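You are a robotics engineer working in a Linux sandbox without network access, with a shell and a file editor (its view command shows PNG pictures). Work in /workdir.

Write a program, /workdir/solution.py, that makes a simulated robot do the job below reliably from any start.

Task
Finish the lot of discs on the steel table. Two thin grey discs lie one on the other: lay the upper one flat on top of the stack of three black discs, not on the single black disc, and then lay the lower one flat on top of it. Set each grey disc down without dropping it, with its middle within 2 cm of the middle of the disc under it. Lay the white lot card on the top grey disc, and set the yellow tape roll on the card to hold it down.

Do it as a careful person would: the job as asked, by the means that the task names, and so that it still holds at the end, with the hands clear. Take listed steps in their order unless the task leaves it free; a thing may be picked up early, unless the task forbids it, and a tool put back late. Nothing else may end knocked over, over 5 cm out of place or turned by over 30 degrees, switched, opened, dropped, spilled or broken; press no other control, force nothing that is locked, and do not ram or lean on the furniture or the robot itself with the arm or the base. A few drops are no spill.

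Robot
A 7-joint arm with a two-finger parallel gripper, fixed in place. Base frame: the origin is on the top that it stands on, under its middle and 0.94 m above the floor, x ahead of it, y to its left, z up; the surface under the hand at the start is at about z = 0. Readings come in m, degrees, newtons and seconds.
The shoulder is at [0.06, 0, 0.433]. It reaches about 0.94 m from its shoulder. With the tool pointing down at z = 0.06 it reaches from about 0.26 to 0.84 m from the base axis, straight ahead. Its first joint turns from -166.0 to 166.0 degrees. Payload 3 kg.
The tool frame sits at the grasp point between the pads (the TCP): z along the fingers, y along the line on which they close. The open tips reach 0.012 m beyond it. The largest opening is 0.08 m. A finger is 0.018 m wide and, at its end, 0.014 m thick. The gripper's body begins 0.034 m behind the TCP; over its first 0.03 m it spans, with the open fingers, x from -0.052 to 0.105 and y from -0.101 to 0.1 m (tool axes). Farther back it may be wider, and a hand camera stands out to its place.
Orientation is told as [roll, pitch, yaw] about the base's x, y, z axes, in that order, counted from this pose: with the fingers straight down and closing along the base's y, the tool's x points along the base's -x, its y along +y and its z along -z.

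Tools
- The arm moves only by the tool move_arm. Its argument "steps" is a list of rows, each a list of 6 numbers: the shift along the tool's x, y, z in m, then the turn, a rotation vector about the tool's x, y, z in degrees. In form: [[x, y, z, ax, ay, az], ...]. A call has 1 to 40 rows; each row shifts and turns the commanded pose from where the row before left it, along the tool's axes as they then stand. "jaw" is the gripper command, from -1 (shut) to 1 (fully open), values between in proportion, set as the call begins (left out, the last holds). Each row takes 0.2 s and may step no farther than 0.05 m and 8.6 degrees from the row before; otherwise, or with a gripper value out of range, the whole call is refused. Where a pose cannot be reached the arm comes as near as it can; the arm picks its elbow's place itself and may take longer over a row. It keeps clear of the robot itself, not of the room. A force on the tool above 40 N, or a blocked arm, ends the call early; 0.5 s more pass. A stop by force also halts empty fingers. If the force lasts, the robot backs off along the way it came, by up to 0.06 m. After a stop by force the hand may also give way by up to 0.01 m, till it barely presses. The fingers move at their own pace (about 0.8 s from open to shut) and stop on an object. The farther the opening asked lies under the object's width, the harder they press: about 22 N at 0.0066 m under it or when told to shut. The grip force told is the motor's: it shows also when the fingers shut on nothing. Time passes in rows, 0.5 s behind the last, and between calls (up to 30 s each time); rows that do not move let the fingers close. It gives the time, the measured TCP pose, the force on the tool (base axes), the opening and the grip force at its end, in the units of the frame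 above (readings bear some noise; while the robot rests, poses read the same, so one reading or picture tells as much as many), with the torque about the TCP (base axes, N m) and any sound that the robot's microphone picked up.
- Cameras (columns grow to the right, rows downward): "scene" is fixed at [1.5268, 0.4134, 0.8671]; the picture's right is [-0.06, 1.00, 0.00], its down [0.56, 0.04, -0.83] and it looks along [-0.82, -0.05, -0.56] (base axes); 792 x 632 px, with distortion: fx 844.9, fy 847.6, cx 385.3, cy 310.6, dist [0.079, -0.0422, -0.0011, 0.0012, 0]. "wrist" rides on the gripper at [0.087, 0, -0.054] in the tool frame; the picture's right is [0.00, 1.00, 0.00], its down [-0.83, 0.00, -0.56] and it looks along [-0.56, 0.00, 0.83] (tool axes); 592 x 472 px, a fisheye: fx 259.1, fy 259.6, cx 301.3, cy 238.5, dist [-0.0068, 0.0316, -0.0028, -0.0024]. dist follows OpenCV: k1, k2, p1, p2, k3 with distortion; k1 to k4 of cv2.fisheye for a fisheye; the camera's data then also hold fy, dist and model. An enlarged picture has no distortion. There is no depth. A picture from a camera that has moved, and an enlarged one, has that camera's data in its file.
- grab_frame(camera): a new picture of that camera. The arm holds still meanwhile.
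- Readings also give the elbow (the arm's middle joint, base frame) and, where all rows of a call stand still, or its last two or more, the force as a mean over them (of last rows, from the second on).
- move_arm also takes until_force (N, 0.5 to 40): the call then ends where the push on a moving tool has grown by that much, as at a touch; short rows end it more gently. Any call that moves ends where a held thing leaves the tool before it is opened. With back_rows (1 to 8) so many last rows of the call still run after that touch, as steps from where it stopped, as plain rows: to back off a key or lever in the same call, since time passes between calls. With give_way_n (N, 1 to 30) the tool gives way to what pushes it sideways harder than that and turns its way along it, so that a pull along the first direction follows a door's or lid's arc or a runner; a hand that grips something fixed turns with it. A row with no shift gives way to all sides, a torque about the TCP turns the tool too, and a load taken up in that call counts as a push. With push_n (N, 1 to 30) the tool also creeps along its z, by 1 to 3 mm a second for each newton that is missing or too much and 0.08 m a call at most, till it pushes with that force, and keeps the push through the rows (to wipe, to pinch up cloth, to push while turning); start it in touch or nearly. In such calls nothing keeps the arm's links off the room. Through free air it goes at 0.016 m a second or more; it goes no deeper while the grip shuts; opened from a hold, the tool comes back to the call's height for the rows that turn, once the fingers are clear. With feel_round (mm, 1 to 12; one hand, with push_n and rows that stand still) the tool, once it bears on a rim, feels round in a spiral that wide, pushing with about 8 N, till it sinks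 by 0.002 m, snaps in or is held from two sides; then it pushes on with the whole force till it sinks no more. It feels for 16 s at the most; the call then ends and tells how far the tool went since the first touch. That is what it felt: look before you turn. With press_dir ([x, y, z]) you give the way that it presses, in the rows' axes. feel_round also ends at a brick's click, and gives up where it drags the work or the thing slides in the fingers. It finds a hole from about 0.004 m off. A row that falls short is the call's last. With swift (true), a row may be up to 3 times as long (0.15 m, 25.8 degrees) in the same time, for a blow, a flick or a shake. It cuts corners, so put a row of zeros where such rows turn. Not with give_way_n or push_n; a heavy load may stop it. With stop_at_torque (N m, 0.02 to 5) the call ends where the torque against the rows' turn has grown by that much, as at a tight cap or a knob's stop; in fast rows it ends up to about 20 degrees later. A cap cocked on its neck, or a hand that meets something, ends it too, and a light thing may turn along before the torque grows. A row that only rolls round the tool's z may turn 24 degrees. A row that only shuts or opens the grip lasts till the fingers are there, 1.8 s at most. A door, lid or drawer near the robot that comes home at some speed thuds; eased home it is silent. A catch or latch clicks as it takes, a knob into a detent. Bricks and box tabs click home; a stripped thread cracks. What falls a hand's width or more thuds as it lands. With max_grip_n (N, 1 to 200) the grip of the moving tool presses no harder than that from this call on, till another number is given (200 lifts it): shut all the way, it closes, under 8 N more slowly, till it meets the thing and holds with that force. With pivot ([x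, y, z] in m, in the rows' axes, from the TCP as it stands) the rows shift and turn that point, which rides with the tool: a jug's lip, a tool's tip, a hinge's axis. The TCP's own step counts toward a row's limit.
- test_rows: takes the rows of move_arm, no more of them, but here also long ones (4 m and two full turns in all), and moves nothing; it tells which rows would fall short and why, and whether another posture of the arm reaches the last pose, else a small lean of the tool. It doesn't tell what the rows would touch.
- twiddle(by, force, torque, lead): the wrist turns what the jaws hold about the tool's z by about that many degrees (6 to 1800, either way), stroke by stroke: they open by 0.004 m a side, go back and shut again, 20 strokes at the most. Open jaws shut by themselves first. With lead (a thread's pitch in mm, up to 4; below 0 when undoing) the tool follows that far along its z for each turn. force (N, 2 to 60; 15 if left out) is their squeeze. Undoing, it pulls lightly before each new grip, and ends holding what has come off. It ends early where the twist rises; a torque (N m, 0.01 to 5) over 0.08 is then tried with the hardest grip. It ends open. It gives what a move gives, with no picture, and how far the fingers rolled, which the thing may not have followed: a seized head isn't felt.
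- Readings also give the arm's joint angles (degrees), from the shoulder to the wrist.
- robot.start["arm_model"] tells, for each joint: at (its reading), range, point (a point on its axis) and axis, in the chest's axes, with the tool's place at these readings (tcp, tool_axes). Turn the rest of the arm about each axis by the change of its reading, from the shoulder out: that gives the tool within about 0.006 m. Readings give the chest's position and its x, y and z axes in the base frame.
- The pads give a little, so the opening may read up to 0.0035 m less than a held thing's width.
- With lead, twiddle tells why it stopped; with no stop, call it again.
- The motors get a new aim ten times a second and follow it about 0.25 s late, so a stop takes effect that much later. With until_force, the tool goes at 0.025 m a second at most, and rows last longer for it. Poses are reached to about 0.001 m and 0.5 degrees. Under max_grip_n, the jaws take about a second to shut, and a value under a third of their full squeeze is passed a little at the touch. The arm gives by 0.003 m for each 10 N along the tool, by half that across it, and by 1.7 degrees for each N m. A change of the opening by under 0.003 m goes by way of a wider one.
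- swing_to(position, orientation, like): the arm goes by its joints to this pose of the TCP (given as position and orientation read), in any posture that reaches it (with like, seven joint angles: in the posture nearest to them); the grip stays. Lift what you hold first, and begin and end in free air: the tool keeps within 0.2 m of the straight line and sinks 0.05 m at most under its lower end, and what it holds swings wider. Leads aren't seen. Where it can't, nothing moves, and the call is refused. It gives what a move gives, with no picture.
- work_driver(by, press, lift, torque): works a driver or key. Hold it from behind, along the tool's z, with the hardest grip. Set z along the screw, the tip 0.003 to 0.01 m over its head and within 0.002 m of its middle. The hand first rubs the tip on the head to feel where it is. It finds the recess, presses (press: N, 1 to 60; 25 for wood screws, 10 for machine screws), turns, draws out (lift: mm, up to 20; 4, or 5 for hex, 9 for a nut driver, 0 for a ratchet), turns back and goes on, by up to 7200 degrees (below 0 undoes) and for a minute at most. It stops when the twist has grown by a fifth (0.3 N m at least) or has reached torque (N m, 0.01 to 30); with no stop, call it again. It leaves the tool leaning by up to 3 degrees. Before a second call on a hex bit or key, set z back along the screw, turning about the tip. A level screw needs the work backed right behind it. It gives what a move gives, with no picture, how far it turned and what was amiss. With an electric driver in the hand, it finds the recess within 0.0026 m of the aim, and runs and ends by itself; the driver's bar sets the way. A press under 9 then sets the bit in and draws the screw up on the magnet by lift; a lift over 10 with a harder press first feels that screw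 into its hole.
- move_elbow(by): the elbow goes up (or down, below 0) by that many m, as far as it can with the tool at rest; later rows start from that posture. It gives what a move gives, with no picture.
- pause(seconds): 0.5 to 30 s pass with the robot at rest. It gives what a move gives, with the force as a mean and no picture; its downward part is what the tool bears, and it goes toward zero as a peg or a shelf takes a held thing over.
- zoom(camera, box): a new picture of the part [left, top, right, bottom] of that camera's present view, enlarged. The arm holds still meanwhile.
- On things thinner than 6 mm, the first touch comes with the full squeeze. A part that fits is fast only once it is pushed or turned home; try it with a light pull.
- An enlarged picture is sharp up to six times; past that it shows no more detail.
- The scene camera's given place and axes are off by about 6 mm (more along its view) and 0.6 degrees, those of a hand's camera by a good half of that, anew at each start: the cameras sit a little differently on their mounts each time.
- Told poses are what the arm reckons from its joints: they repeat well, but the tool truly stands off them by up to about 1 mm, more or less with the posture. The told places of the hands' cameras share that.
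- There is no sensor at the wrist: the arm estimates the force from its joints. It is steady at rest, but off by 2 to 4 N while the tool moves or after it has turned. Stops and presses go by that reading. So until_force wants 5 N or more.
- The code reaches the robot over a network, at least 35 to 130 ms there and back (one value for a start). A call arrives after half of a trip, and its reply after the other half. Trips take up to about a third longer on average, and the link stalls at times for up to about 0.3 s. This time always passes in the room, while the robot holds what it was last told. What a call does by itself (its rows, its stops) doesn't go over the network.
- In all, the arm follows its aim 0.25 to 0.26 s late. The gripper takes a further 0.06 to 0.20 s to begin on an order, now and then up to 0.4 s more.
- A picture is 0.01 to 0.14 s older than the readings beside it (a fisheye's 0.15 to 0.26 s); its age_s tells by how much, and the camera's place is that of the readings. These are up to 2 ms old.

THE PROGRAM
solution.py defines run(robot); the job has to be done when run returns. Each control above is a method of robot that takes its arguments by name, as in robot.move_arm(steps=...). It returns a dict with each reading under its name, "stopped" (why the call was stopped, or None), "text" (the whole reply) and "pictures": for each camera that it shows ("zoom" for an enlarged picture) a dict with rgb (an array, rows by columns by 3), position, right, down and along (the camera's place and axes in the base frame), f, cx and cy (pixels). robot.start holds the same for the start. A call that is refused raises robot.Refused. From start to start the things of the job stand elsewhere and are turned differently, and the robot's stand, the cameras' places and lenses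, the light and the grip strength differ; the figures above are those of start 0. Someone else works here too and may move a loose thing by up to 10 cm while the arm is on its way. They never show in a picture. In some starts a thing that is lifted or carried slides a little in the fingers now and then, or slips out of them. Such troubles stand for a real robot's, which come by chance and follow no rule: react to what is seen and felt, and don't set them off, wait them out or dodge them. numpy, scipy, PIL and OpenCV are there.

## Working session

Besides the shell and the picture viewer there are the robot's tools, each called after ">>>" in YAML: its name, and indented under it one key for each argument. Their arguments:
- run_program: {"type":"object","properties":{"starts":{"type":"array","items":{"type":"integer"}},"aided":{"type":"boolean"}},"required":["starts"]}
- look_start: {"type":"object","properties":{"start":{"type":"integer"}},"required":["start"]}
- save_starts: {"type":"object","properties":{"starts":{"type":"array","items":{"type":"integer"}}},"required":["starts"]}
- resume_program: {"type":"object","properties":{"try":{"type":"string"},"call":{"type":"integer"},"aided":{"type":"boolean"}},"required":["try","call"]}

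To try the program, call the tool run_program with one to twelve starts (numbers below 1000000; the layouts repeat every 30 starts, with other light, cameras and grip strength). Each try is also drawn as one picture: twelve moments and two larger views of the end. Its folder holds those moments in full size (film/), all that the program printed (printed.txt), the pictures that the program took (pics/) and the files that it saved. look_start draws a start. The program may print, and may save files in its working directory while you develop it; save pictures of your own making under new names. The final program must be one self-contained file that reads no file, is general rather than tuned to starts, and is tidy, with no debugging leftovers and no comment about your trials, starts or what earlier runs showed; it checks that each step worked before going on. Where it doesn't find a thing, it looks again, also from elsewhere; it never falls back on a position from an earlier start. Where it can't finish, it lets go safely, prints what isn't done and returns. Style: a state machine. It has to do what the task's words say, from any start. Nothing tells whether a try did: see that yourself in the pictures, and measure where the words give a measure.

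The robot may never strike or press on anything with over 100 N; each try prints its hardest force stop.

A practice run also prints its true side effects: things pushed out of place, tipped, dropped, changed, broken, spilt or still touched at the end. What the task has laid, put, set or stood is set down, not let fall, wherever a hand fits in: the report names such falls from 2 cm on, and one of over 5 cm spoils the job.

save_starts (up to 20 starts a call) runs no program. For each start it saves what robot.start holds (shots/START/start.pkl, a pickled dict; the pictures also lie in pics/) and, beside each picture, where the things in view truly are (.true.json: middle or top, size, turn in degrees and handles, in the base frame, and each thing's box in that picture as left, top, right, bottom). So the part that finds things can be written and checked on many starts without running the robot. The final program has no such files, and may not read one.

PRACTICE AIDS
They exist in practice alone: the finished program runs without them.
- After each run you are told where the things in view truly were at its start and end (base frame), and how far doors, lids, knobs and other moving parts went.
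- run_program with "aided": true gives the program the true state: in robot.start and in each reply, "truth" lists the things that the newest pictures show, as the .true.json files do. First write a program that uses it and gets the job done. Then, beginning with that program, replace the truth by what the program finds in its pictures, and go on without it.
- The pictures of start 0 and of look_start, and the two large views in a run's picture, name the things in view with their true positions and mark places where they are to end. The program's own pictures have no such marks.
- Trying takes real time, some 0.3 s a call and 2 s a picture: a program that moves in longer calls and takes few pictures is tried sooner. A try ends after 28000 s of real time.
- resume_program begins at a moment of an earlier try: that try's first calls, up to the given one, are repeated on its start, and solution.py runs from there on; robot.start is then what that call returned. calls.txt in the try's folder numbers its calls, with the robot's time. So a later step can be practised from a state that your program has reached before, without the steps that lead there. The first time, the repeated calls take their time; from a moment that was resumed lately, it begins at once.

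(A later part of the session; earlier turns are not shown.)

```bash
cd /workdir; cat > mont.py <<'E'
import sys,cv2,numpy as np
def mont(paths,out,cols=3,w=660,labels=None):
    ims=[]
    for k,p in enumerate(paths):
        im=cv2.imread(p) if isinstance(p,str) else p
        h=int(im.shape[0]*w/im.shape[1]); im=cv2.resize(im,(w,h),interpolation=cv2.INTER_AREA)
        cv2.putText(im,labels[k] if labels else (p[-28:] if isinstance(p,str) else str(k)),(5,18),0,0.55,(0,255,255),2)
        ims.append(im)
    H=max(i.shape[0] for i in ims)
    ims=[np.pad(i,((0,H-i.shape[0]),(0,0),(0,0))) for i in ims]
    while len(ims)%cols: ims.append(np.zeros_like(ims[0]))
    cv2.imwrite(out,np.vstack([np.hstack(ims[i:i+cols]) for i in range(0,len(ims),cols)]))
if __name__=='__main__':
    mont(sys.argv[4:],sys.argv[1],int(sys.argv[2]),int(sys.argv[3]))
E
mkdir -p v; python3 - <<'E'
from mont import mont
for k in range(0,30,9):
    r=range(k,min(k+9,30))
    mont([f'shots/{i}/pics/000_scene.png' for i in r],f'v/sc{k}.png',3,640,[str(i) for i in r])
E
```

```text
(no output)
```

View /workdir/v/sc0.png

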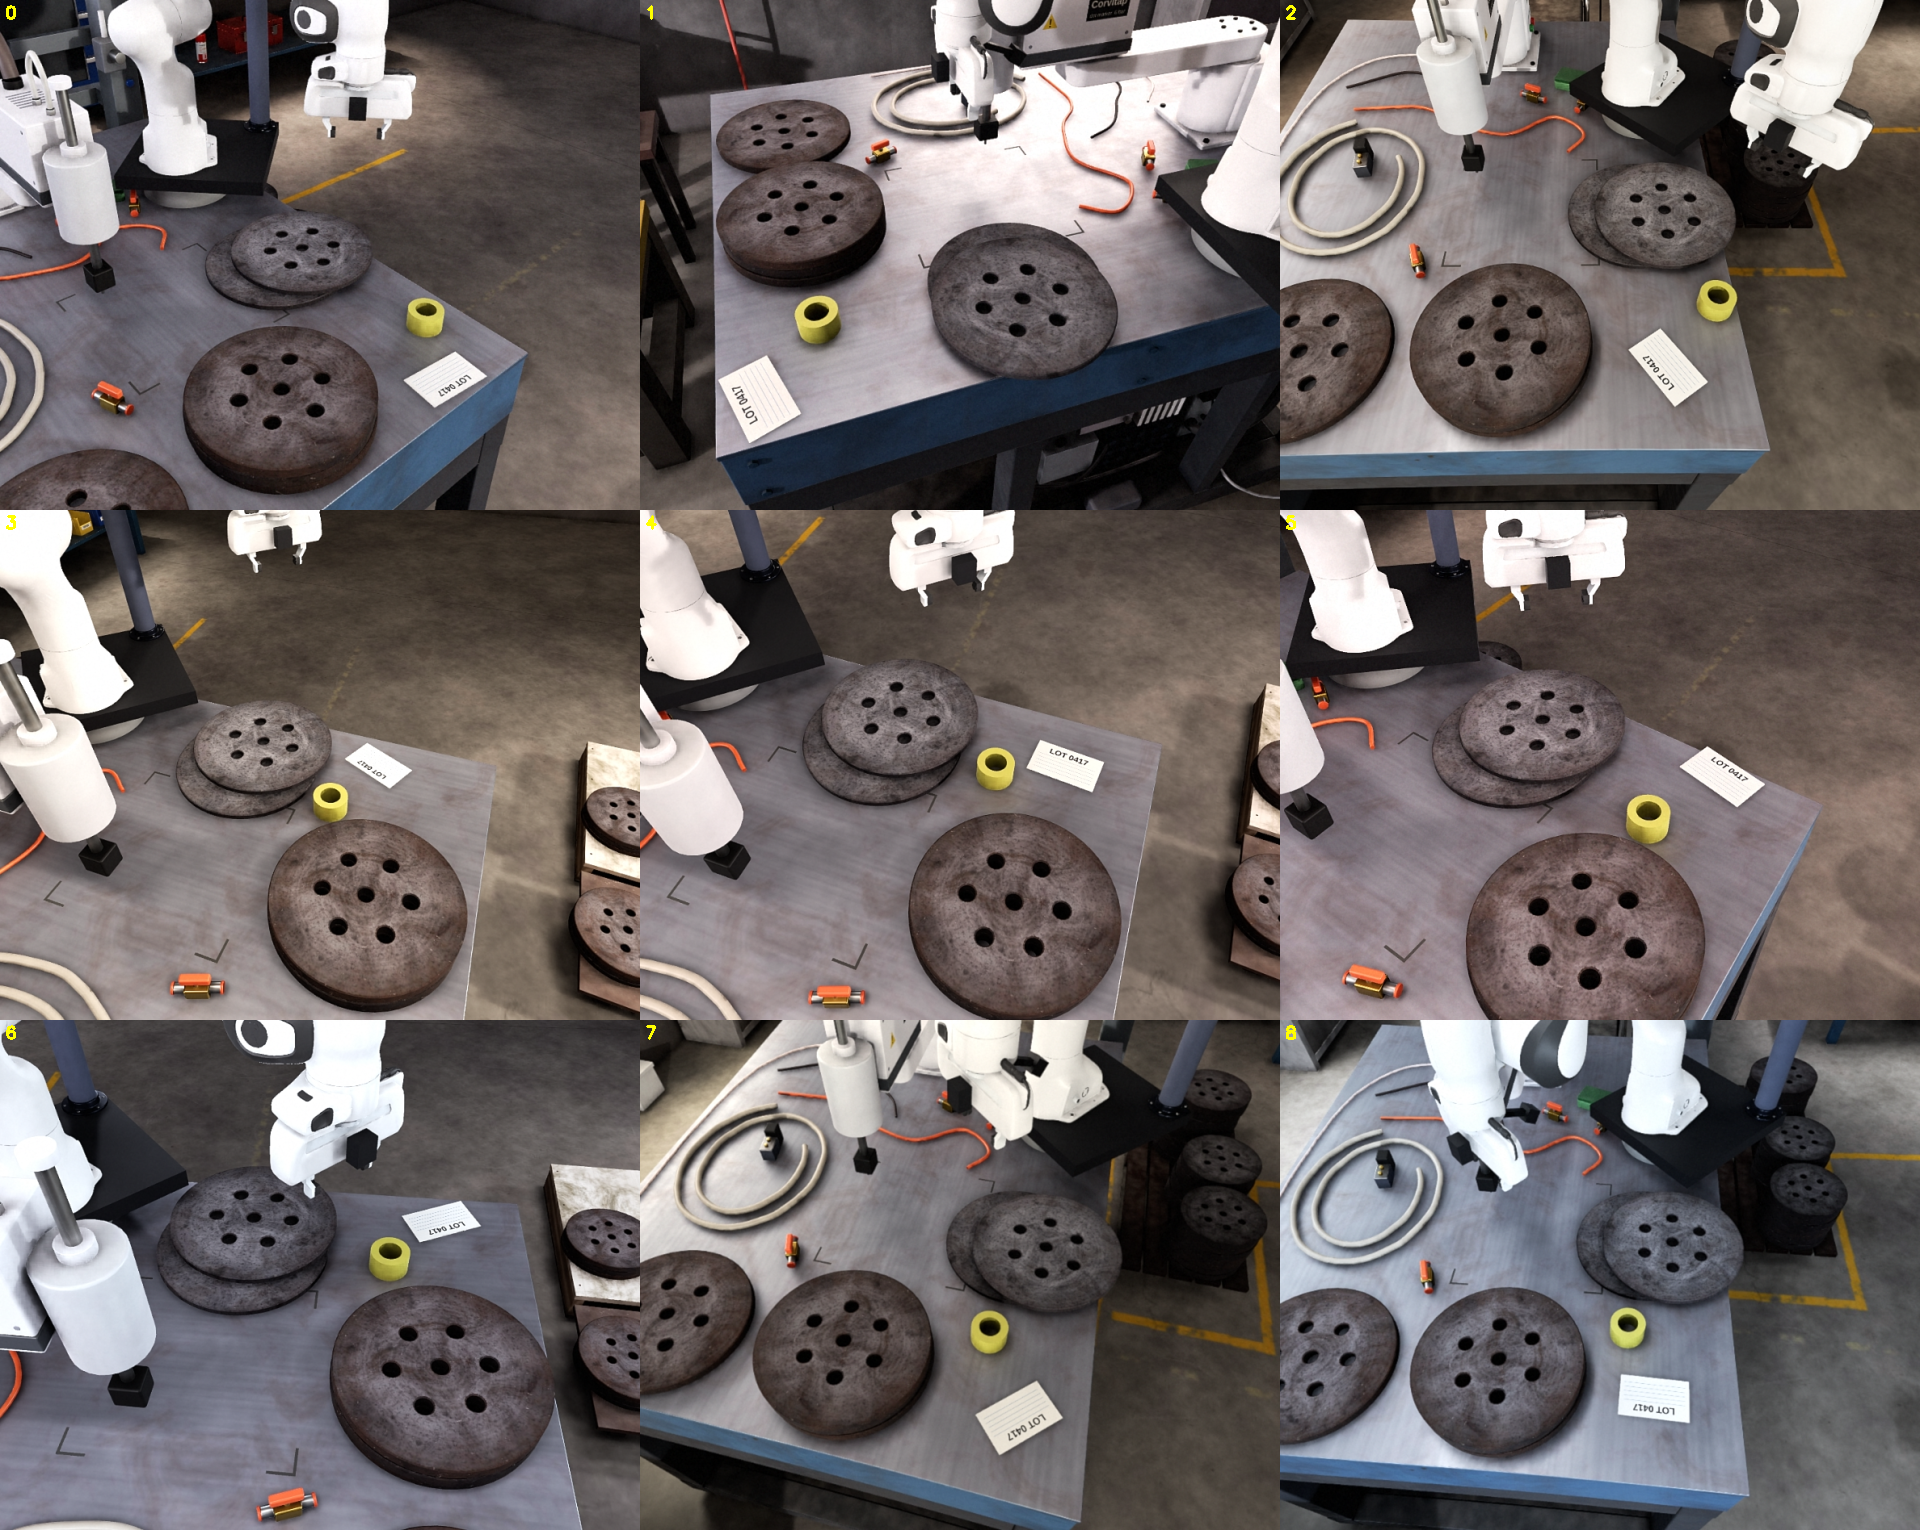

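View /workdir/v/sc9.png

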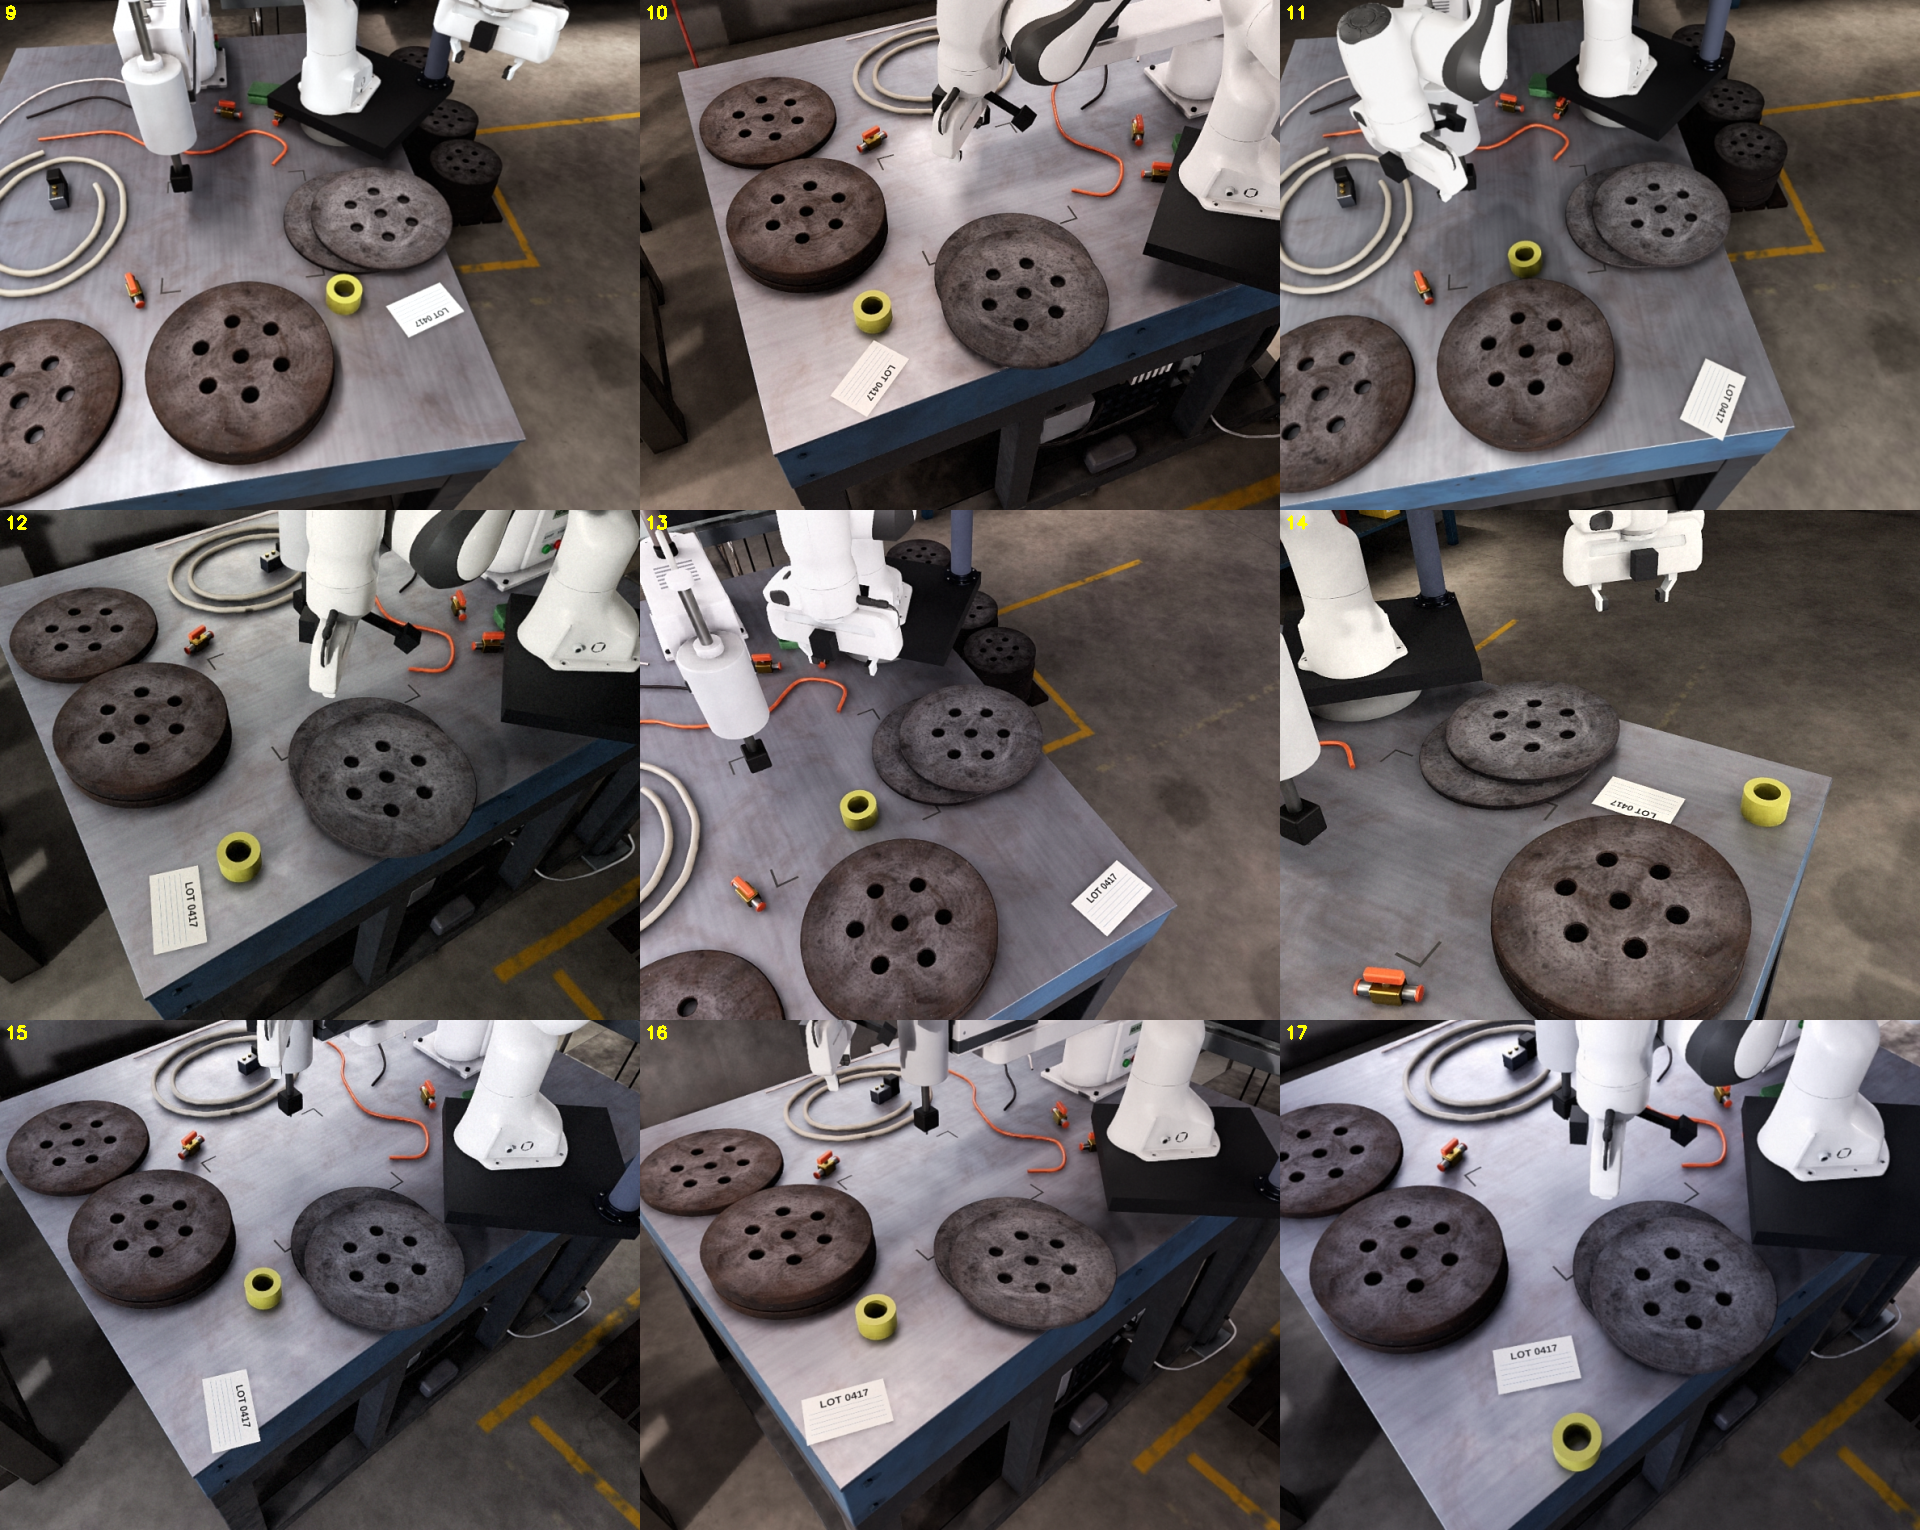

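```bash
cd /workdir; cat > cam.py <<'E'
import numpy as np, cv2, pickle, json
def project(p,P):
    P=np.asarray(P,float); d=P-np.asarray(p['position'])
    x=d@np.asarray(p['right']); y=d@np.asarray(p['down']); z=d@np.asarray(p['along'])
    k=p.get('dist'); fy=p.get('fy',p['f'])
    if p.get('model')=='fisheye':
        r=np.hypot(x,y)+1e-12; th=np.arctan2(r,z); t2=th*th
        td=th*(1+t2*(k[0]+t2*(k[1]+t2*(k[2]+t2*k[3]))))
        u=x/r*td; v=y/r*td
    else:
        z=np.maximum(z,1e-6); u=x/z; v=y/z
        if k is not None:
            r2=u*u+v*v; s=1+r2*(k[0]+r2*(k[1]+r2*k[4]))
            u,v=u*s+2*k[2]*u*v+k[3]*(r2+2*u*u), v*s+k[2]*(r2+2*v*v)+2*k[3]*u*v
    return np.stack([p['f']*u+p['cx'],fy*v+p['cy']],-1)
def ortho(p,c,half,z,res):
    n=int(2*half/res); g=(np.arange(n)-(n-1)/2)*res
    X,Y=np.meshgrid(c[0]+g,c[1]-g)
    uv=project(p,np.stack([X,Y,np.full_like(X,z)],-1)).astype(np.float32)
    return cv2.remap(p['rgb'],uv[...,0],uv[...,1],cv2.INTER_CUBIC)
def load(i): return pickle.load(open(f'/workdir/shots/{i}/start.pkl','rb'))
def truth(i):
    out={}
    for c in ('scene','wrist'):
        for t in json.load(open(f'/workdir/shots/{i}/pics/000_{c}.true.json'))['things']:
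            out[(t['name'],tuple(t['centre']))]=t
    return list(out.values())
def loadpic(png):
    p=json.load(open(png[:-4]+'.json'))
    for k in ('position','right','down','along','dist'):
        if k in p: p[k]=np.array(p[k])
    p['rgb']=cv2.imread(png)[...,::-1].copy()
    return p
E
python3 - <<'E'
from cam import *
from mont import mont
ims=[]
for i,c,name,z in [(0,'wrist','thin grey disc',0.026),(20,'wrist','thin grey disc',0.026),(4,'scene','black disc',0.06),(20,'scene','thin grey disc',0.026)]:
    s=load(i); t=[t for t in truth(i) if t['name']==name and abs(t['foot_top_z'][1]-z)<.002][0]
    im=ortho(s['pictures'][c],t['centre'],0.175,z,0.0005)[...,::-1].copy()
    for k in range(-17,18):
        cv2.line(im,(350+k*20,345),(350+k*20,355),(0,255,0),1); cv2.line(im,(345,350+k*20),(355,350+k*20),(0,255,0),1)
    ims.append(im)
mont(ims,'v/a.png',2,700)
E
```

```text
(no output)
```

View /workdir/v/a.png

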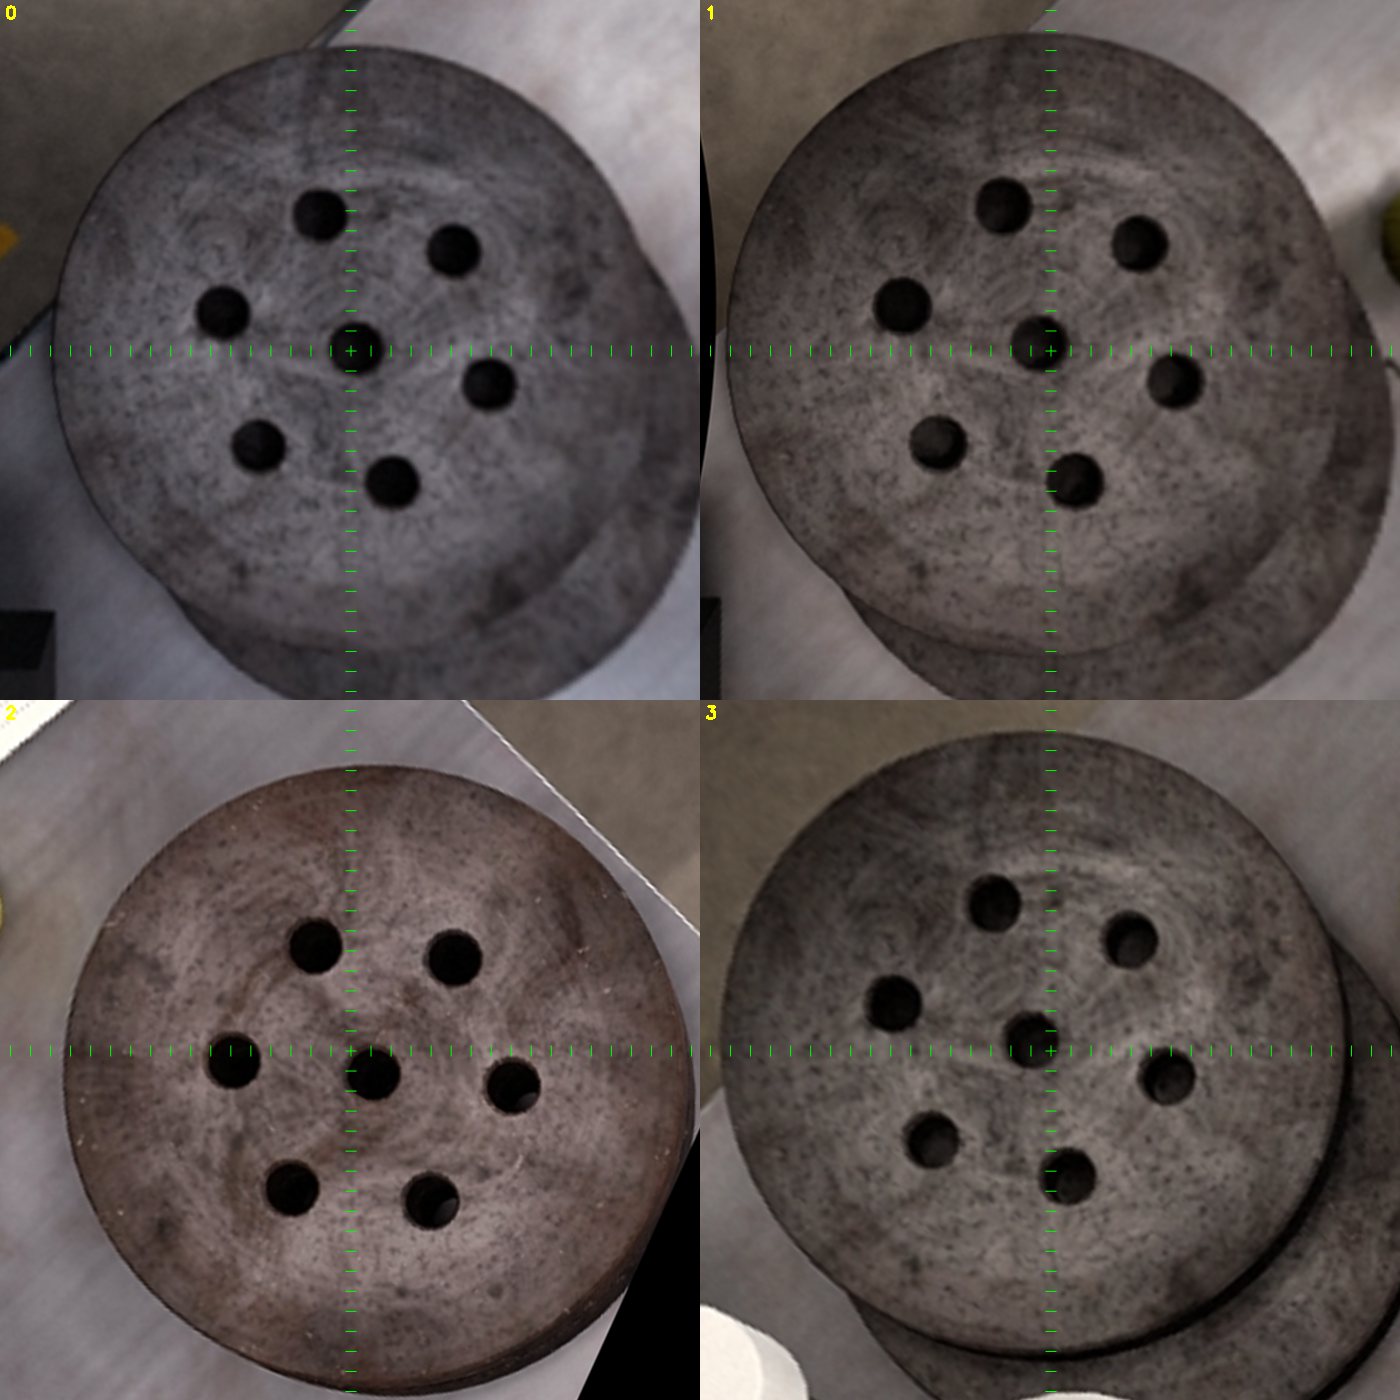

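```bash
cd /workdir; cat > explib.py <<'E'
import numpy as np, cv2, pickle
from scipy.spatial.transform import Rotation as Rot
R0=np.diag([-1.,1.,-1.])
def Rof(o): return Rot.from_euler('xyz',o,degrees=True).as_matrix()@R0
def down(yaw): return Rof([0,0,yaw])
class A:
    def __init__(s,robot):
        s.r=robot; s.last=robot.start; s.n=0
    @property
    def p(s): return np.array(s.last['position'])
    @property
    def R(s): return Rof(s.last['orientation'])
    def show(s,tag):
        l=s.last
        print(tag,'t',l['t'],'p',l['position'],'o',l['orientation'],'F',l['contact_force'],'T',l['torque'],'op',l['opening'],'g',l['grasp_force'],'q',l['joint angles'],'STOP' if l['stopped'] else '',l['stopped'] or '', list(l.get('pictures',{})))
    def rows(s,p,R,step=0.04,turn=8,n=None):
        p0,Ra=s.p,s.R
        rv=Rot.from_matrix(Ra.T@R).as_rotvec()
        n=n or max(1,int(np.ceil(max(np.linalg.norm(p-p0)/step,np.degrees(np.linalg.norm(rv))/turn))))
        out=[];Rc=Ra
        for i in range(n):
            out.append(list(Rc.T@(p-p0)/n)+list(np.degrees(rv)/n)); Rc=Rc@Rot.from_rotvec(rv/n).as_matrix()
        return [[float(x) for x in r] for r in out]
    def go(s,p,R=None,tag='go',step=0.04,turn=8,n=None,**k):
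        p=np.array(p,float); R=s.R if R is None else R
        rows=s.rows(p,R,step,turn,n)
        for i in range(0,len(rows),40):
            s.last=s.r.move_arm(steps=rows[i:i+40],**k)
            if s.last['stopped']: break
        s.show(tag+' '+str(np.round(p,4)))
    def jaw(s,w,**k):
        s.last=s.r.move_arm(steps=[[0]*6],jaw=float(np.clip(w/0.04-1,-1,1)),**k); s.show('jaw %.4f'%w)
    def pause(s,t=0.6):
        s.last=s.r.pause(seconds=t); s.show('pause')
    def pic(s,c):
        r=s.r.grab_frame(camera=c); s.lt=r.get('truth'); return r['pictures'][c]
    def zoom(s,c,box):
        r=s.r.zoom(camera=c,box=[int(b) for b in box]); return r['pictures']['zoom']
def things(tr,name): return [t for t in (tr['things'] if isinstance(tr,dict) else tr) if t['name']==name]
E
cat > e1.py <<'E'
def run(robot):
    a=A(robot); print(robot.start.keys()); print(robot.start['truth'])
    d=max(things(robot.start['truth'],'thin grey disc'),key=lambda t:t['centre'][2])
    c=np.array(d['centre']); ang=d['yaw']%60+180   # direction of the outer hole
    u=np.array([np.cos(np.radians(ang)),np.sin(np.radians(ang)),0])
    g=c+0.035*u; yaw=ang-90-0
    R=down(yaw)
    a.go([g[0],g[1],0.25],R,jaw=0.056/0.04-1); print(a.last['text'])
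    a.pic('wrist')
    a.go([g[0],g[1],0.10],R); a.pic('wrist')
    a.go([g[0],g[1],0.045],R); a.go([g[0],g[1],0.045],R); a.pic('wrist'); a.pic('scene')
    a.go([g[0],g[1],0.02],R,until_force=8,step=0.005); print(a.last['text'])
    a.pause(); a.pic('wrist')
    a.go(a.p+[0,0,0.001],R)
    a.jaw(0); a.pause(); print(a.last['text'])
    for k in range(4):
        a.go(a.p+[0,0,0.01],R,step=0.005); a.pause()
    a.pic('wrist'); a.pic('scene'); print(a.lt)
    a.pause(5); a.pic('scene'); print(a.lt)
    a.go([g[0],g[1],0.02],R,until_force=25,step=0.005); a.pause()
    a.jaw(0.056); a.go([g[0],g[1],0.15],R)
E
cat explib.py e1.py > solution.py
```

```text
(no output)
```

>>> run_program:
  starts: [0]
  aided: true

```text
start 0: the program ran to its end; ended at 39 s after 30 calls; force stops 0; side effects: none; picture: runs/003_start0/film.png
truly, at the start (base frame, m): thin grey disc middle [0.29, 0.318, 0.02], turned -135.0 degrees; black disc middle [0.746, 0.322, 0.05], turned -125.0 degrees; thin grey disc middle [0.325, 0.269, 0.007], turned -135.0 degrees; index card middle [0.641, 0.598, 0.001], turned -50.0 degrees; tape roll middle [0.499, 0.571, 0.02], turned 146.0 degrees
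truly, at the end (base frame, m): thin grey disc middle [0.29, 0.319, 0.02], turned -135.0 degrees; black disc middle [0.746, 0.322, 0.05], turned -125.0 degrees; thin grey disc middle [0.325, 0.269, 0.007], turned -135.0 degrees; index card middle [0.641, 0.598, 0.001], turned -50.0 degrees; tape roll middle [0.499, 0.571, 0.02], turned 146.0 degrees; marker quill middle [0.527, -0.039, 0.223], slid to -0.0 (shut 0.0, open 0.055); air valve middle [0.127, -0.099, 0.023], turned -165.0 degrees
truly, parts that move: marker quill slides from 0 (shut) to 55 (open) mm: -0 at the start, -0 to -0 on the way, -0 at the end
'tilt': 0, 'foot_top_z': [0.046, 0.06]}, {'name': 'black disc', 'centre': [0.746, 0.322, 0.05], 'size': [0.31, 0.309, 0.02], 'yaw': -125.0, 'tilt': 0, 'foot_top_z': [0.04, 0.06]}, {'name': 'thin grey disc', 'centre': [0.325, 0.269, 0.007], 'size': [0.31, 0.309, 0.013], 'yaw': -135.0, 'tilt': 0, 'foot_top_z': [0.0, 0.013]}, {'name': 'index card', 'centre': [0.641, 0.598, 0.001], 'size': [0.127, 0.076, 0.002], 'yaw': -50.0, 'tilt': 0, 'foot_top_z': [0.0, 0.002]}, {'name': 'tape roll', 'centre': [0.499, 0.571, 0.02], 'size': [0.068, 0.066, 0.04], 'yaw': 146.0, 'tilt': 0, 'foot_top_z': [0.0, 0.04]}, {'name': 'air valve', 'centre': [0.127, -0.099, 0.023], 'size': [0.076, 0.024, 0.046], 'yaw': -165.0, 'tilt': 0, 'foot_top_z': [0.0, 0.046]}]
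pause t 32.2 p [0.2641, 0.2921, 0.0603] o [0.0, 0.2, 134.6] F [-0.7, 0.8, -16.6] T [-0.52, 0.41, -0.01] op 0.0464 g 21.9 q [55.4, 31.7, 3.0, 155.4, 14.3, -7.2, -90.8]   []
[{'name': 'thin grey disc', 'centre': [0.288, 0.316, 0.053], 'size': [0.31, 0.309, 0.013], 'yaw': -135.0, 'tilt': 0, 'foot_top_z': [0.046, 0.06]}, {'name': 'black disc', 'centre': [0.746, 0.322, 0.05], 'size': [0.31, 0.309, 0.02], 'yaw': -125.0, 'tilt': 0, 'foot_top_z': [0.04, 0.06]}, {'name': 'thin grey disc', 'centre': [0.325, 0.269, 0.007], 'size': [0.31, 0.309, 0.013], 'yaw': -135.0, 'tilt': 0, 'foot_top_z': [0.0, 0.013]}, {'name': 'index card', 'centre': [0.641, 0.598, 0.001], 'size': [0.127, 0.076, 0.002], 'yaw': -50.0, 'tilt': 0, 'foot_top_z': [0.0, 0.002]}, {'name': 'tape roll', 'centre': [0.499, 0.571, 0.02], 'size': [0.068, 0.066, 0.04], 'yaw': 146.0, 'tilt': 0, 'foot_top_z': [0.0, 0.04]}, {'name': 'air valve', 'centre': [0.127, -0.099, 0.023], 'size': [0.076, 0.024, 0.046], 'yaw': -165.0, 'tilt': 0, 'foot_top_z': [0.0, 0.046]}]
go [0.2653 0.2933 0.02  ] t 34.6 p [0.2662, 0.2945, 0.0269] o [-0.4, 0.1, 135.1] F [-4.8, -4.0, 2.9] T [-0.43, 0.5, -0.14] op 0.0464 g 21.9 q [53.9, 39.3, 3.8, 151.7, 12.7, -11.6, -90.7]   []
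pause t 35.8 p [0.2662, 0.2945, 0.0268] o [-0.7, 0.0, 135.1] F [-4.1, -4.6, 2.3] T [-0.37, 0.5, -0.06] op 0.0464 g 21.5 q [53.8, 39.4, 3.9, 151.8, 12.6, -12.0, -90.7]   []
jaw 0.0560 t 37.3 p [0.2663, 0.2947, 0.0269] o [-0.7, 0.0, 135.1] F [-0.5, -0.2, 0.1] T [0.01, -0.08, -0.07] op 0.0563 g 0.1 q [53.8, 39.3, 3.9, 151.8, 12.6, -12.0, -90.7]   []
go [0.2653 0.2933 0.15  ] t 38.8 p [0.2642, 0.2919, 0.1485] o [-0.5, -0.1, 135.1] F [-0.1, 0.5, -0.4] T [0.01, 0.06, -0.05] op 0.0563 g 0.0 q [63.5, 11.2, -5.8, 162.3, 10.1, 6.1, -87.3]   []
```

```bash
cd /workdir; ls -R runs/003_start0 | head -50; cut -c1-260 runs/003_start0/printed.txt; cat runs/003_start0/calls.txt | cut -c1-200 | head -20
```

```text
runs/003_start0:
calls.txt
film
film.png
pics
printed.txt
solution.py

runs/003_start0/film:
00_0s.png
01_5s.png
02_7s.png
03_7s.png
04_16s.png
05_22s.png
06_27s.png
07_32s.png
08_32s.png
09_32s.png
10_37s.png
11_39s.png

runs/003_start0/pics:
000_scene.json
000_scene.png
000_wrist.json
000_wrist.png
002_wrist.json
002_wrist.png
005_wrist.json
005_wrist.png
008_wrist.json
008_wrist.png
009_scene.json
009_scene.png
012_wrist.json
012_wrist.png
026_wrist.json
026_wrist.png
027_scene.json
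027_scene.png
030_scene.json
030_scene.png
dict_keys(['stopped', 'text', 't', 'position', 'orientation', 'contact_force', 'torque', 'opening', 'grasp_force', 'joint angles', 'elbow', 'chest position', 'chest axes', 'truth', 'pictures', 'arm_model'])
[{'name': 'thin grey disc', 'centre': [0.29, 0.318, 0.02], 'size': [0.31, 0.309, 0.013], 'yaw': -135.0, 'tilt': 0, 'foot_top_z': [0.013, 0.026]}, {'name': 'black disc', 'centre': [0.746, 0.322, 0.05], 'size': [0.31, 0.309, 0.02], 'yaw': -125.0, 'tilt': 0, 'foo
go [0.2653 0.2933 0.25  ] t 4.0 p [0.2655, 0.2937, 0.2486] o [0.0, 0.2, 135.3] F [1.4, 2.4, -2.6] T [-0.28, 0.39, -0.26] op 0.056 g 0.0 q [62.9, -11.2, -8.6, 163.6, -4.1, 27.4, -77.2]   []
t: 4.0
position: [0.2655, 0.2937, 0.2486]
orientation: [0.0, 0.2, 135.3]
contact_force: [1.4, 2.4, -2.6]
torque: [-0.28, 0.39, -0.26]
opening: 0.056
grasp_force: 0.0
joint angles: [62.9, -11.2, -8.6, 163.6, -4.1, 27.4, -77.2]
elbow: [0.0799, 0.011, 0.759]
joints allow a turn about the tool's z of: [210.0, -140.0]
chest position: [0.0002, -0.0, 0.4331]
chest axes: [[1.0, 0.0, 0.0], [0.0, 1.0, 0.0], [0.0, 0.0, 1.0]]
go [0.2653 0.2933 0.1   ] t 5.3 p [0.2646, 0.2935, 0.1006] o [0.1, -0.2, 134.7] F [3.9, 2.3, -1.7] T [-0.35, 0.5, -0.18] op 0.056 g 0.1 q [57.5, 22.5, 1.3, 158.5, 16.1, -1.0, -92.1]   []
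go [0.2653 0.2933 0.045 ] t 6.3 p [0.2652, 0.2935, 0.0449] o [-0.1, 0.2, 135.2] F [3.8, 0.1, -3.4] T [-0.12, 0.61, -0.23] op 0.056 g 0.1 q [54.7, 35.3, 3.6, 153.6, 14.7, -9.2, -92.1]   []
go [0.2653 0.2933 0.045 ] t 7.1 p [0.2663, 0.2933, 0.0449] o [0.2, -0.1, 134.7] F [4.1, 0.6, -3.7] T [-0.16, 0.61, -0.24] op 0.056 g 0.1 q [53.8, 35.1, 4.1, 153.5, 14.6, -8.6, -92.0]   []
go [0.2653 0.2933 0.02  ] t 9.0 p [0.2649, 0.2931, 0.0256] o [-0.1, -0.1, 135.0] F [-0.9, 1.2, 1.1] T [-0.08, -0.07, 0.04] op 0.056 g 0.0 q [53.3, 39.5, 4.4, 151.7, 13.7, -11.5, -91.8] STOP stopped in row 5: the force on the tool changed by as much as was aske
t: 9.0
position: [0.2649, 0.2931, 0.0256]
orientation: [-0.1, -0.1, 135.0]
contact_force: [-0.9, 1.2, 1.1]
torque: [-0.08, -0.07, 0.04]
opening: 0.056
grasp_force: 0.0
joint angles: [53.3, 39.5, 4.4, 151.7, 13.7, -11.5, -91.8]
elbow: [0.2129, 0.2159, 0.6249]
joints allow a turn about the tool's z of: [280.0, -290.0]
chest position: [0.0002, -0.0, 0.4331]
chest axes: [[1.0, 0.0, 0.0], [0.0, 1.0, 0.0], [0.0, 0.0, 1.0]]
stopped in row 5: the force on the tool changed by as much as was asked; the commanded pose now lies on the row's line, as far along as the tool got
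pause t 10.1 p [0.265, 0.2932, 0.0256] o [-0.2, -0.2, 135.0] F [-0.4, 0.6, 1.2] T [-0.04, -0.02, 0.05] op 0.056 g 0.1 q [53.2, 39.5, 4.5, 151.7, 13.7, -11.6, -91.8]   []
go [0.265  0.2932 0.0266] t 10.9 p [0.2652, 0.2935, 0.0265] o [0.1, 0.2, 135.0] F [-1.1, 0.1, -0.1] T [0.05, -0.1, 0.0] op 0.056 g 0.0 q [54.2, 39.2, 3.8, 151.6, 14.0, -10.8, -91.6]   []
jaw 0.0000 t 16.5 p [0.2656, 0.2937, 0.0269] o [-0.1, 0.1, 135.0] F [0.2, 2.6, -1.8] T [0.44, -0.47, -0.09] op 0.0464 g 22.2 q [53.9, 39.2, 4.0, 151.7, 13.9, -11.1, -91.6]   []
pause t 17.6 p [0.2656, 0.2937, 0.0269] o [-0.1, 0.1, 135.0] F [1.7, 2.3, 0.8] T [-0.37, 0.21, -0.11] op 0.0464 g 22.4 q [53.9, 39.2, 4.0, 151.7, 13.9, -11.1, -91.6]   []
t: 17.6
position: [0.2656, 0.2937, 0.0269]
orientation: [-0.1, 0.1, 135.0]
contact_force: [1.7, 2.3, 0.8]
mean force: [0.88, 2.72, -0.6]
torque: [-0.37, 0.21, -0.11]
opening: 0.0464
grasp_force: 22.4
joint angles: [53.9, 39.2, 4.0, 151.7, 13.9, -11.1, -91.6]
elbow: [0.2109, 0.2159, 0.6261]
chest position: [0.0002, -0.0, 0.4331]
chest axes: [[1.0, 0.0, 0.0], [0.0, 1.0, 0.0], [0.0, 0.0, 1.0]]
go [0.2656 0.2937 0.0369] t 18.8 p [0.2641, 0.2923, 0.0303] o [1.1, 0.2, 135.1] F [-0.5, 0.1, -18.3] T [-0.29, 0.43, -0.02] op 0.0464 g 22.4 q [54.4, 38.1, 3.5, 151.9, 13.9, -9.0, -91.6]   []
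pause t 19.9 p [0.2646, 0.2928, 0.0306] o [1.1, 0.2, 135.1] F [-0.3, 0.2, -17.9] T [-0.47, 0.45, -0.05] op 0.0464 g 22.0 q [54.4, 38.0, 3.6, 151.8, 13.9, -9.0, -91.6]   []
go [0.2646 0.2928 0.0406] t 20.9 p [0.2647, 0.2926, 0.0405] o [0.2, -0.3, 135.1] F [0.4, 0.2, -17.7] T [-0.42, 0.38, -0.09] op 0.0464 g 21.8 q [53.2, 36.1, 4.3, 153.3, 13.4, -9.5, -91.6]   []
pause t 22.0 p [0.2646, 0.2926, 0.0405] o [0.2, -0.3, 135.1] F [0.4, 0.1, -17.4] T [-0.4, 0.42, -0.07] op 0.0464 g 22.1 q [53.2, 36.1, 4.3, 153.3, 13.4, -9.5, -91.6]   []
go [0.2646 0.2926 0.0505] t 23.1 p [0.2643, 0.2922, 0.0507] o [0.2, -0.1, 135.1] F [0.6, 0.6, -18.3] T [-0.43, 0.46, -0.05] op 0.0464 g 21.7 q [54.2, 33.8, 3.7, 154.4, 13.7, -8.3, -91.4]   []
pause t 24.3 p [0.2645, 0.2922, 0.0506] o [0.1, -0.1, 135.1] F [0.3, 0.2, -18.3] T [-0.37, 0.42, -0.08] op 0.0464 g 22.0 q [54.2, 33.9, 3.7, 154.4, 13.7, -8.3, -91.4]   []
go [0.2645 0.2922 0.0606] t 25.4 p [0.2645, 0.2926, 0.0598] o [0.0, 0.2, 134.6] F [-0.2, 0.9, -17.6] T [-0.42, 0.4, -0.06] op 0.0464 g 22.3 q [55.4, 31.8, 3.0, 155.3, 14.3, -7.2, -90.9]   []
pause t 26.6 p [0.2641, 0.2921, 0.0603] o [0.0, 0.2, 134.6] F [-0.5, 0.7, -16.5] T [-0.45, 0.44, -0.03] op 0.0464 g 22.1 q [55.4, 31.7, 3.0, 155.4, 14.3, -7.2, -90.8]   []
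[{'name': 'thin grey disc', 'centre': [0.288, 0.316, 0.053], 'size': [0.31, 0.309, 0.013], 'yaw': -135.0, 'tilt': 0, 'foot_top_z': [0.046, 0.06]}, {'name': 'black disc', 'centre': [0.746, 0.322, 0.05], 'size': [0.31, 0.309, 0.02], 'yaw': -125.0, 'tilt': 0, 'fo
pause t 32.2 p [0.2641, 0.2921, 0.0603] o [0.0, 0.2, 134.6] F [-0.7, 0.8, -16.6] T [-0.52, 0.41, -0.01] op 0.0464 g 21.9 q [55.4, 31.7, 3.0, 155.4, 14.3, -7.2, -90.8]   []
[{'name': 'thin grey disc', 'centre': [0.288, 0.316, 0.053], 'size': [0.31, 0.309, 0.013], 'yaw': -135.0, 'tilt': 0, 'foot_top_z': [0.046, 0.06]}, {'name': 'black disc', 'centre': [0.746, 0.322, 0.05], 'size': [0.31, 0.309, 0.02], 'yaw': -125.0, 'tilt': 0, 'fo
go [0.2653 0.2933 0.02  ] t 34.6 p [0.2662, 0.2945, 0.0269] o [-0.4, 0.1, 135.1] F [-4.8, -4.0, 2.9] T [-0.43, 0.5, -0.14] op 0.0464 g 21.9 q [53.9, 39.3, 3.8, 151.7, 12.7, -11.6, -90.7]   []
pause t 35.8 p [0.2662, 0.2945, 0.0268] o [-0.7, 0.0, 135.1] F [-4.1, -4.6, 2.3] T [-0.37, 0.5, -0.06] op 0.0464 g 21.5 q [53.8, 39.4, 3.9, 151.8, 12.6, -12.0, -90.7]   []
jaw 0.0560 t 37.3 p [0.2663, 0.2947, 0.0269] o [-0.7, 0.0, 135.1] F [-0.5, -0.2, 0.1] T [0.01, -0.08, -0.07] op 0.0563 g 0.1 q [53.8, 39.3, 3.9, 151.8, 12.6, -12.0, -90.7]   []
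go [0.2653 0.2933 0.15  ] t 38.8 p [0.2642, 0.2919, 0.1485] o [-0.5, -0.1, 135.1] F [-0.1, 0.5, -0.4] T [0.01, 0.06, -0.05] op 0.0563 g 0.0 q [63.5, 11.2, -5.8, 162.3, 10.1, 6.1, -87.3]   []
1 4.0 s move_arm
2 4.0 s grab_frame
3 5.3 s move_arm
4 5.4 s grab_frame
5 6.3 s move_arm
6 7.1 s move_arm
7 7.1 s grab_frame
8 7.2 s grab_frame
9 9.0 s move_arm
10 10.1 s pause
11 10.2 s grab_frame
12 10.9 s move_arm
13 16.5 s move_arm
14 17.6 s pause
15 18.8 s move_arm
16 19.9 s pause
17 20.9 s move_arm
18 22.0 s pause
19 23.1 s move_arm
20 24.3 s pause
```

View /workdir/runs/003_start0/film.png

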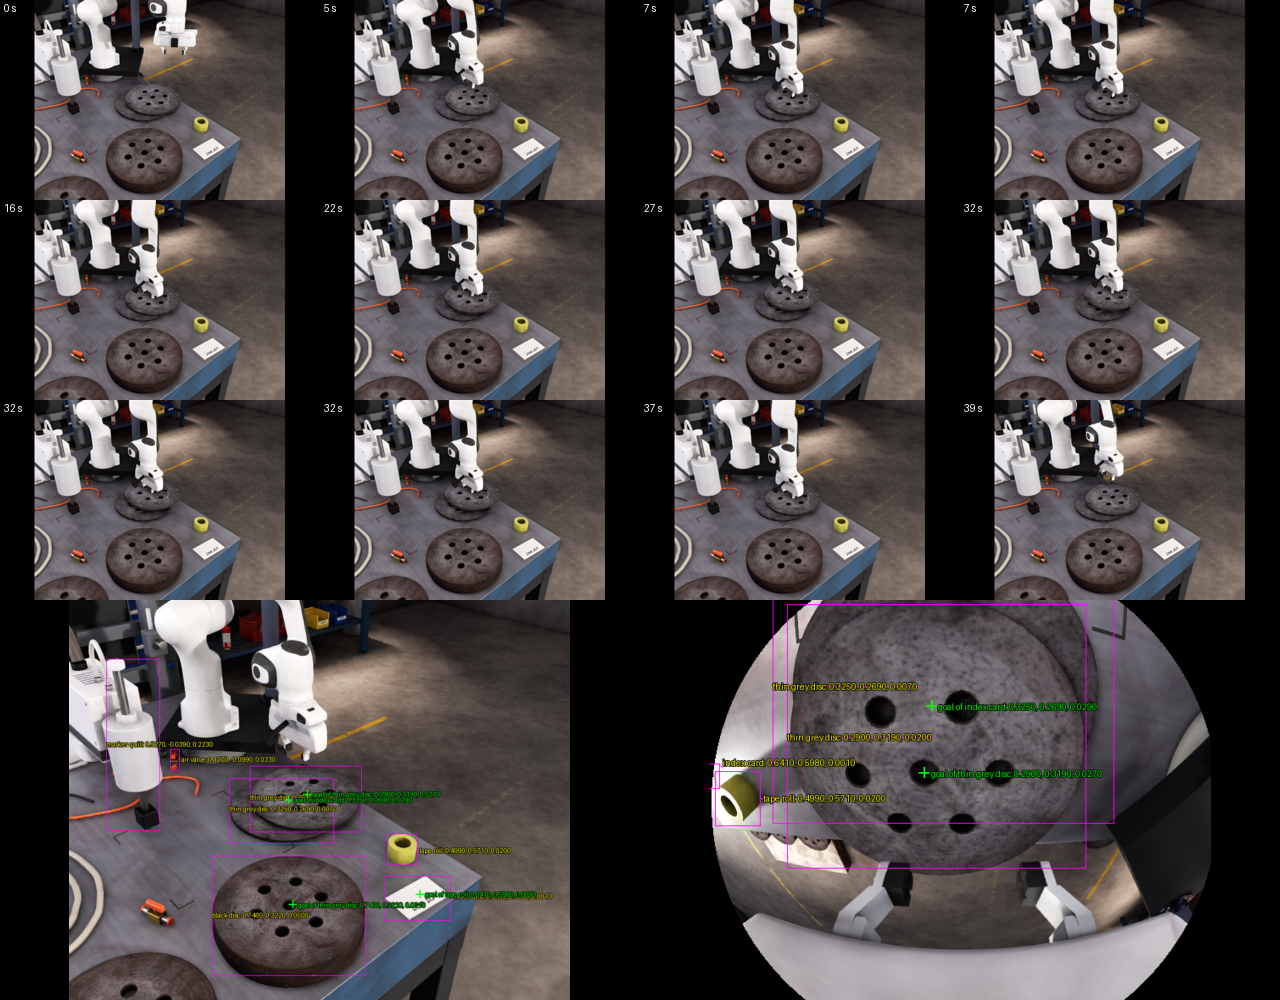

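```bash
cd /workdir; python3 mont.py v/a.png 3 592 runs/003_start0/pics/{002,005,008,012,026}_wrist.png runs/003_start0/pics/027_scene.png; python3 - <<'E'
from mont import mont
r=range(18,30)
mont([f'shots/{i}/pics/000_scene.png' for i in r],f'v/sc18.png',4,480,[str(i) for i in r])
E
```

```text
(no output)
```

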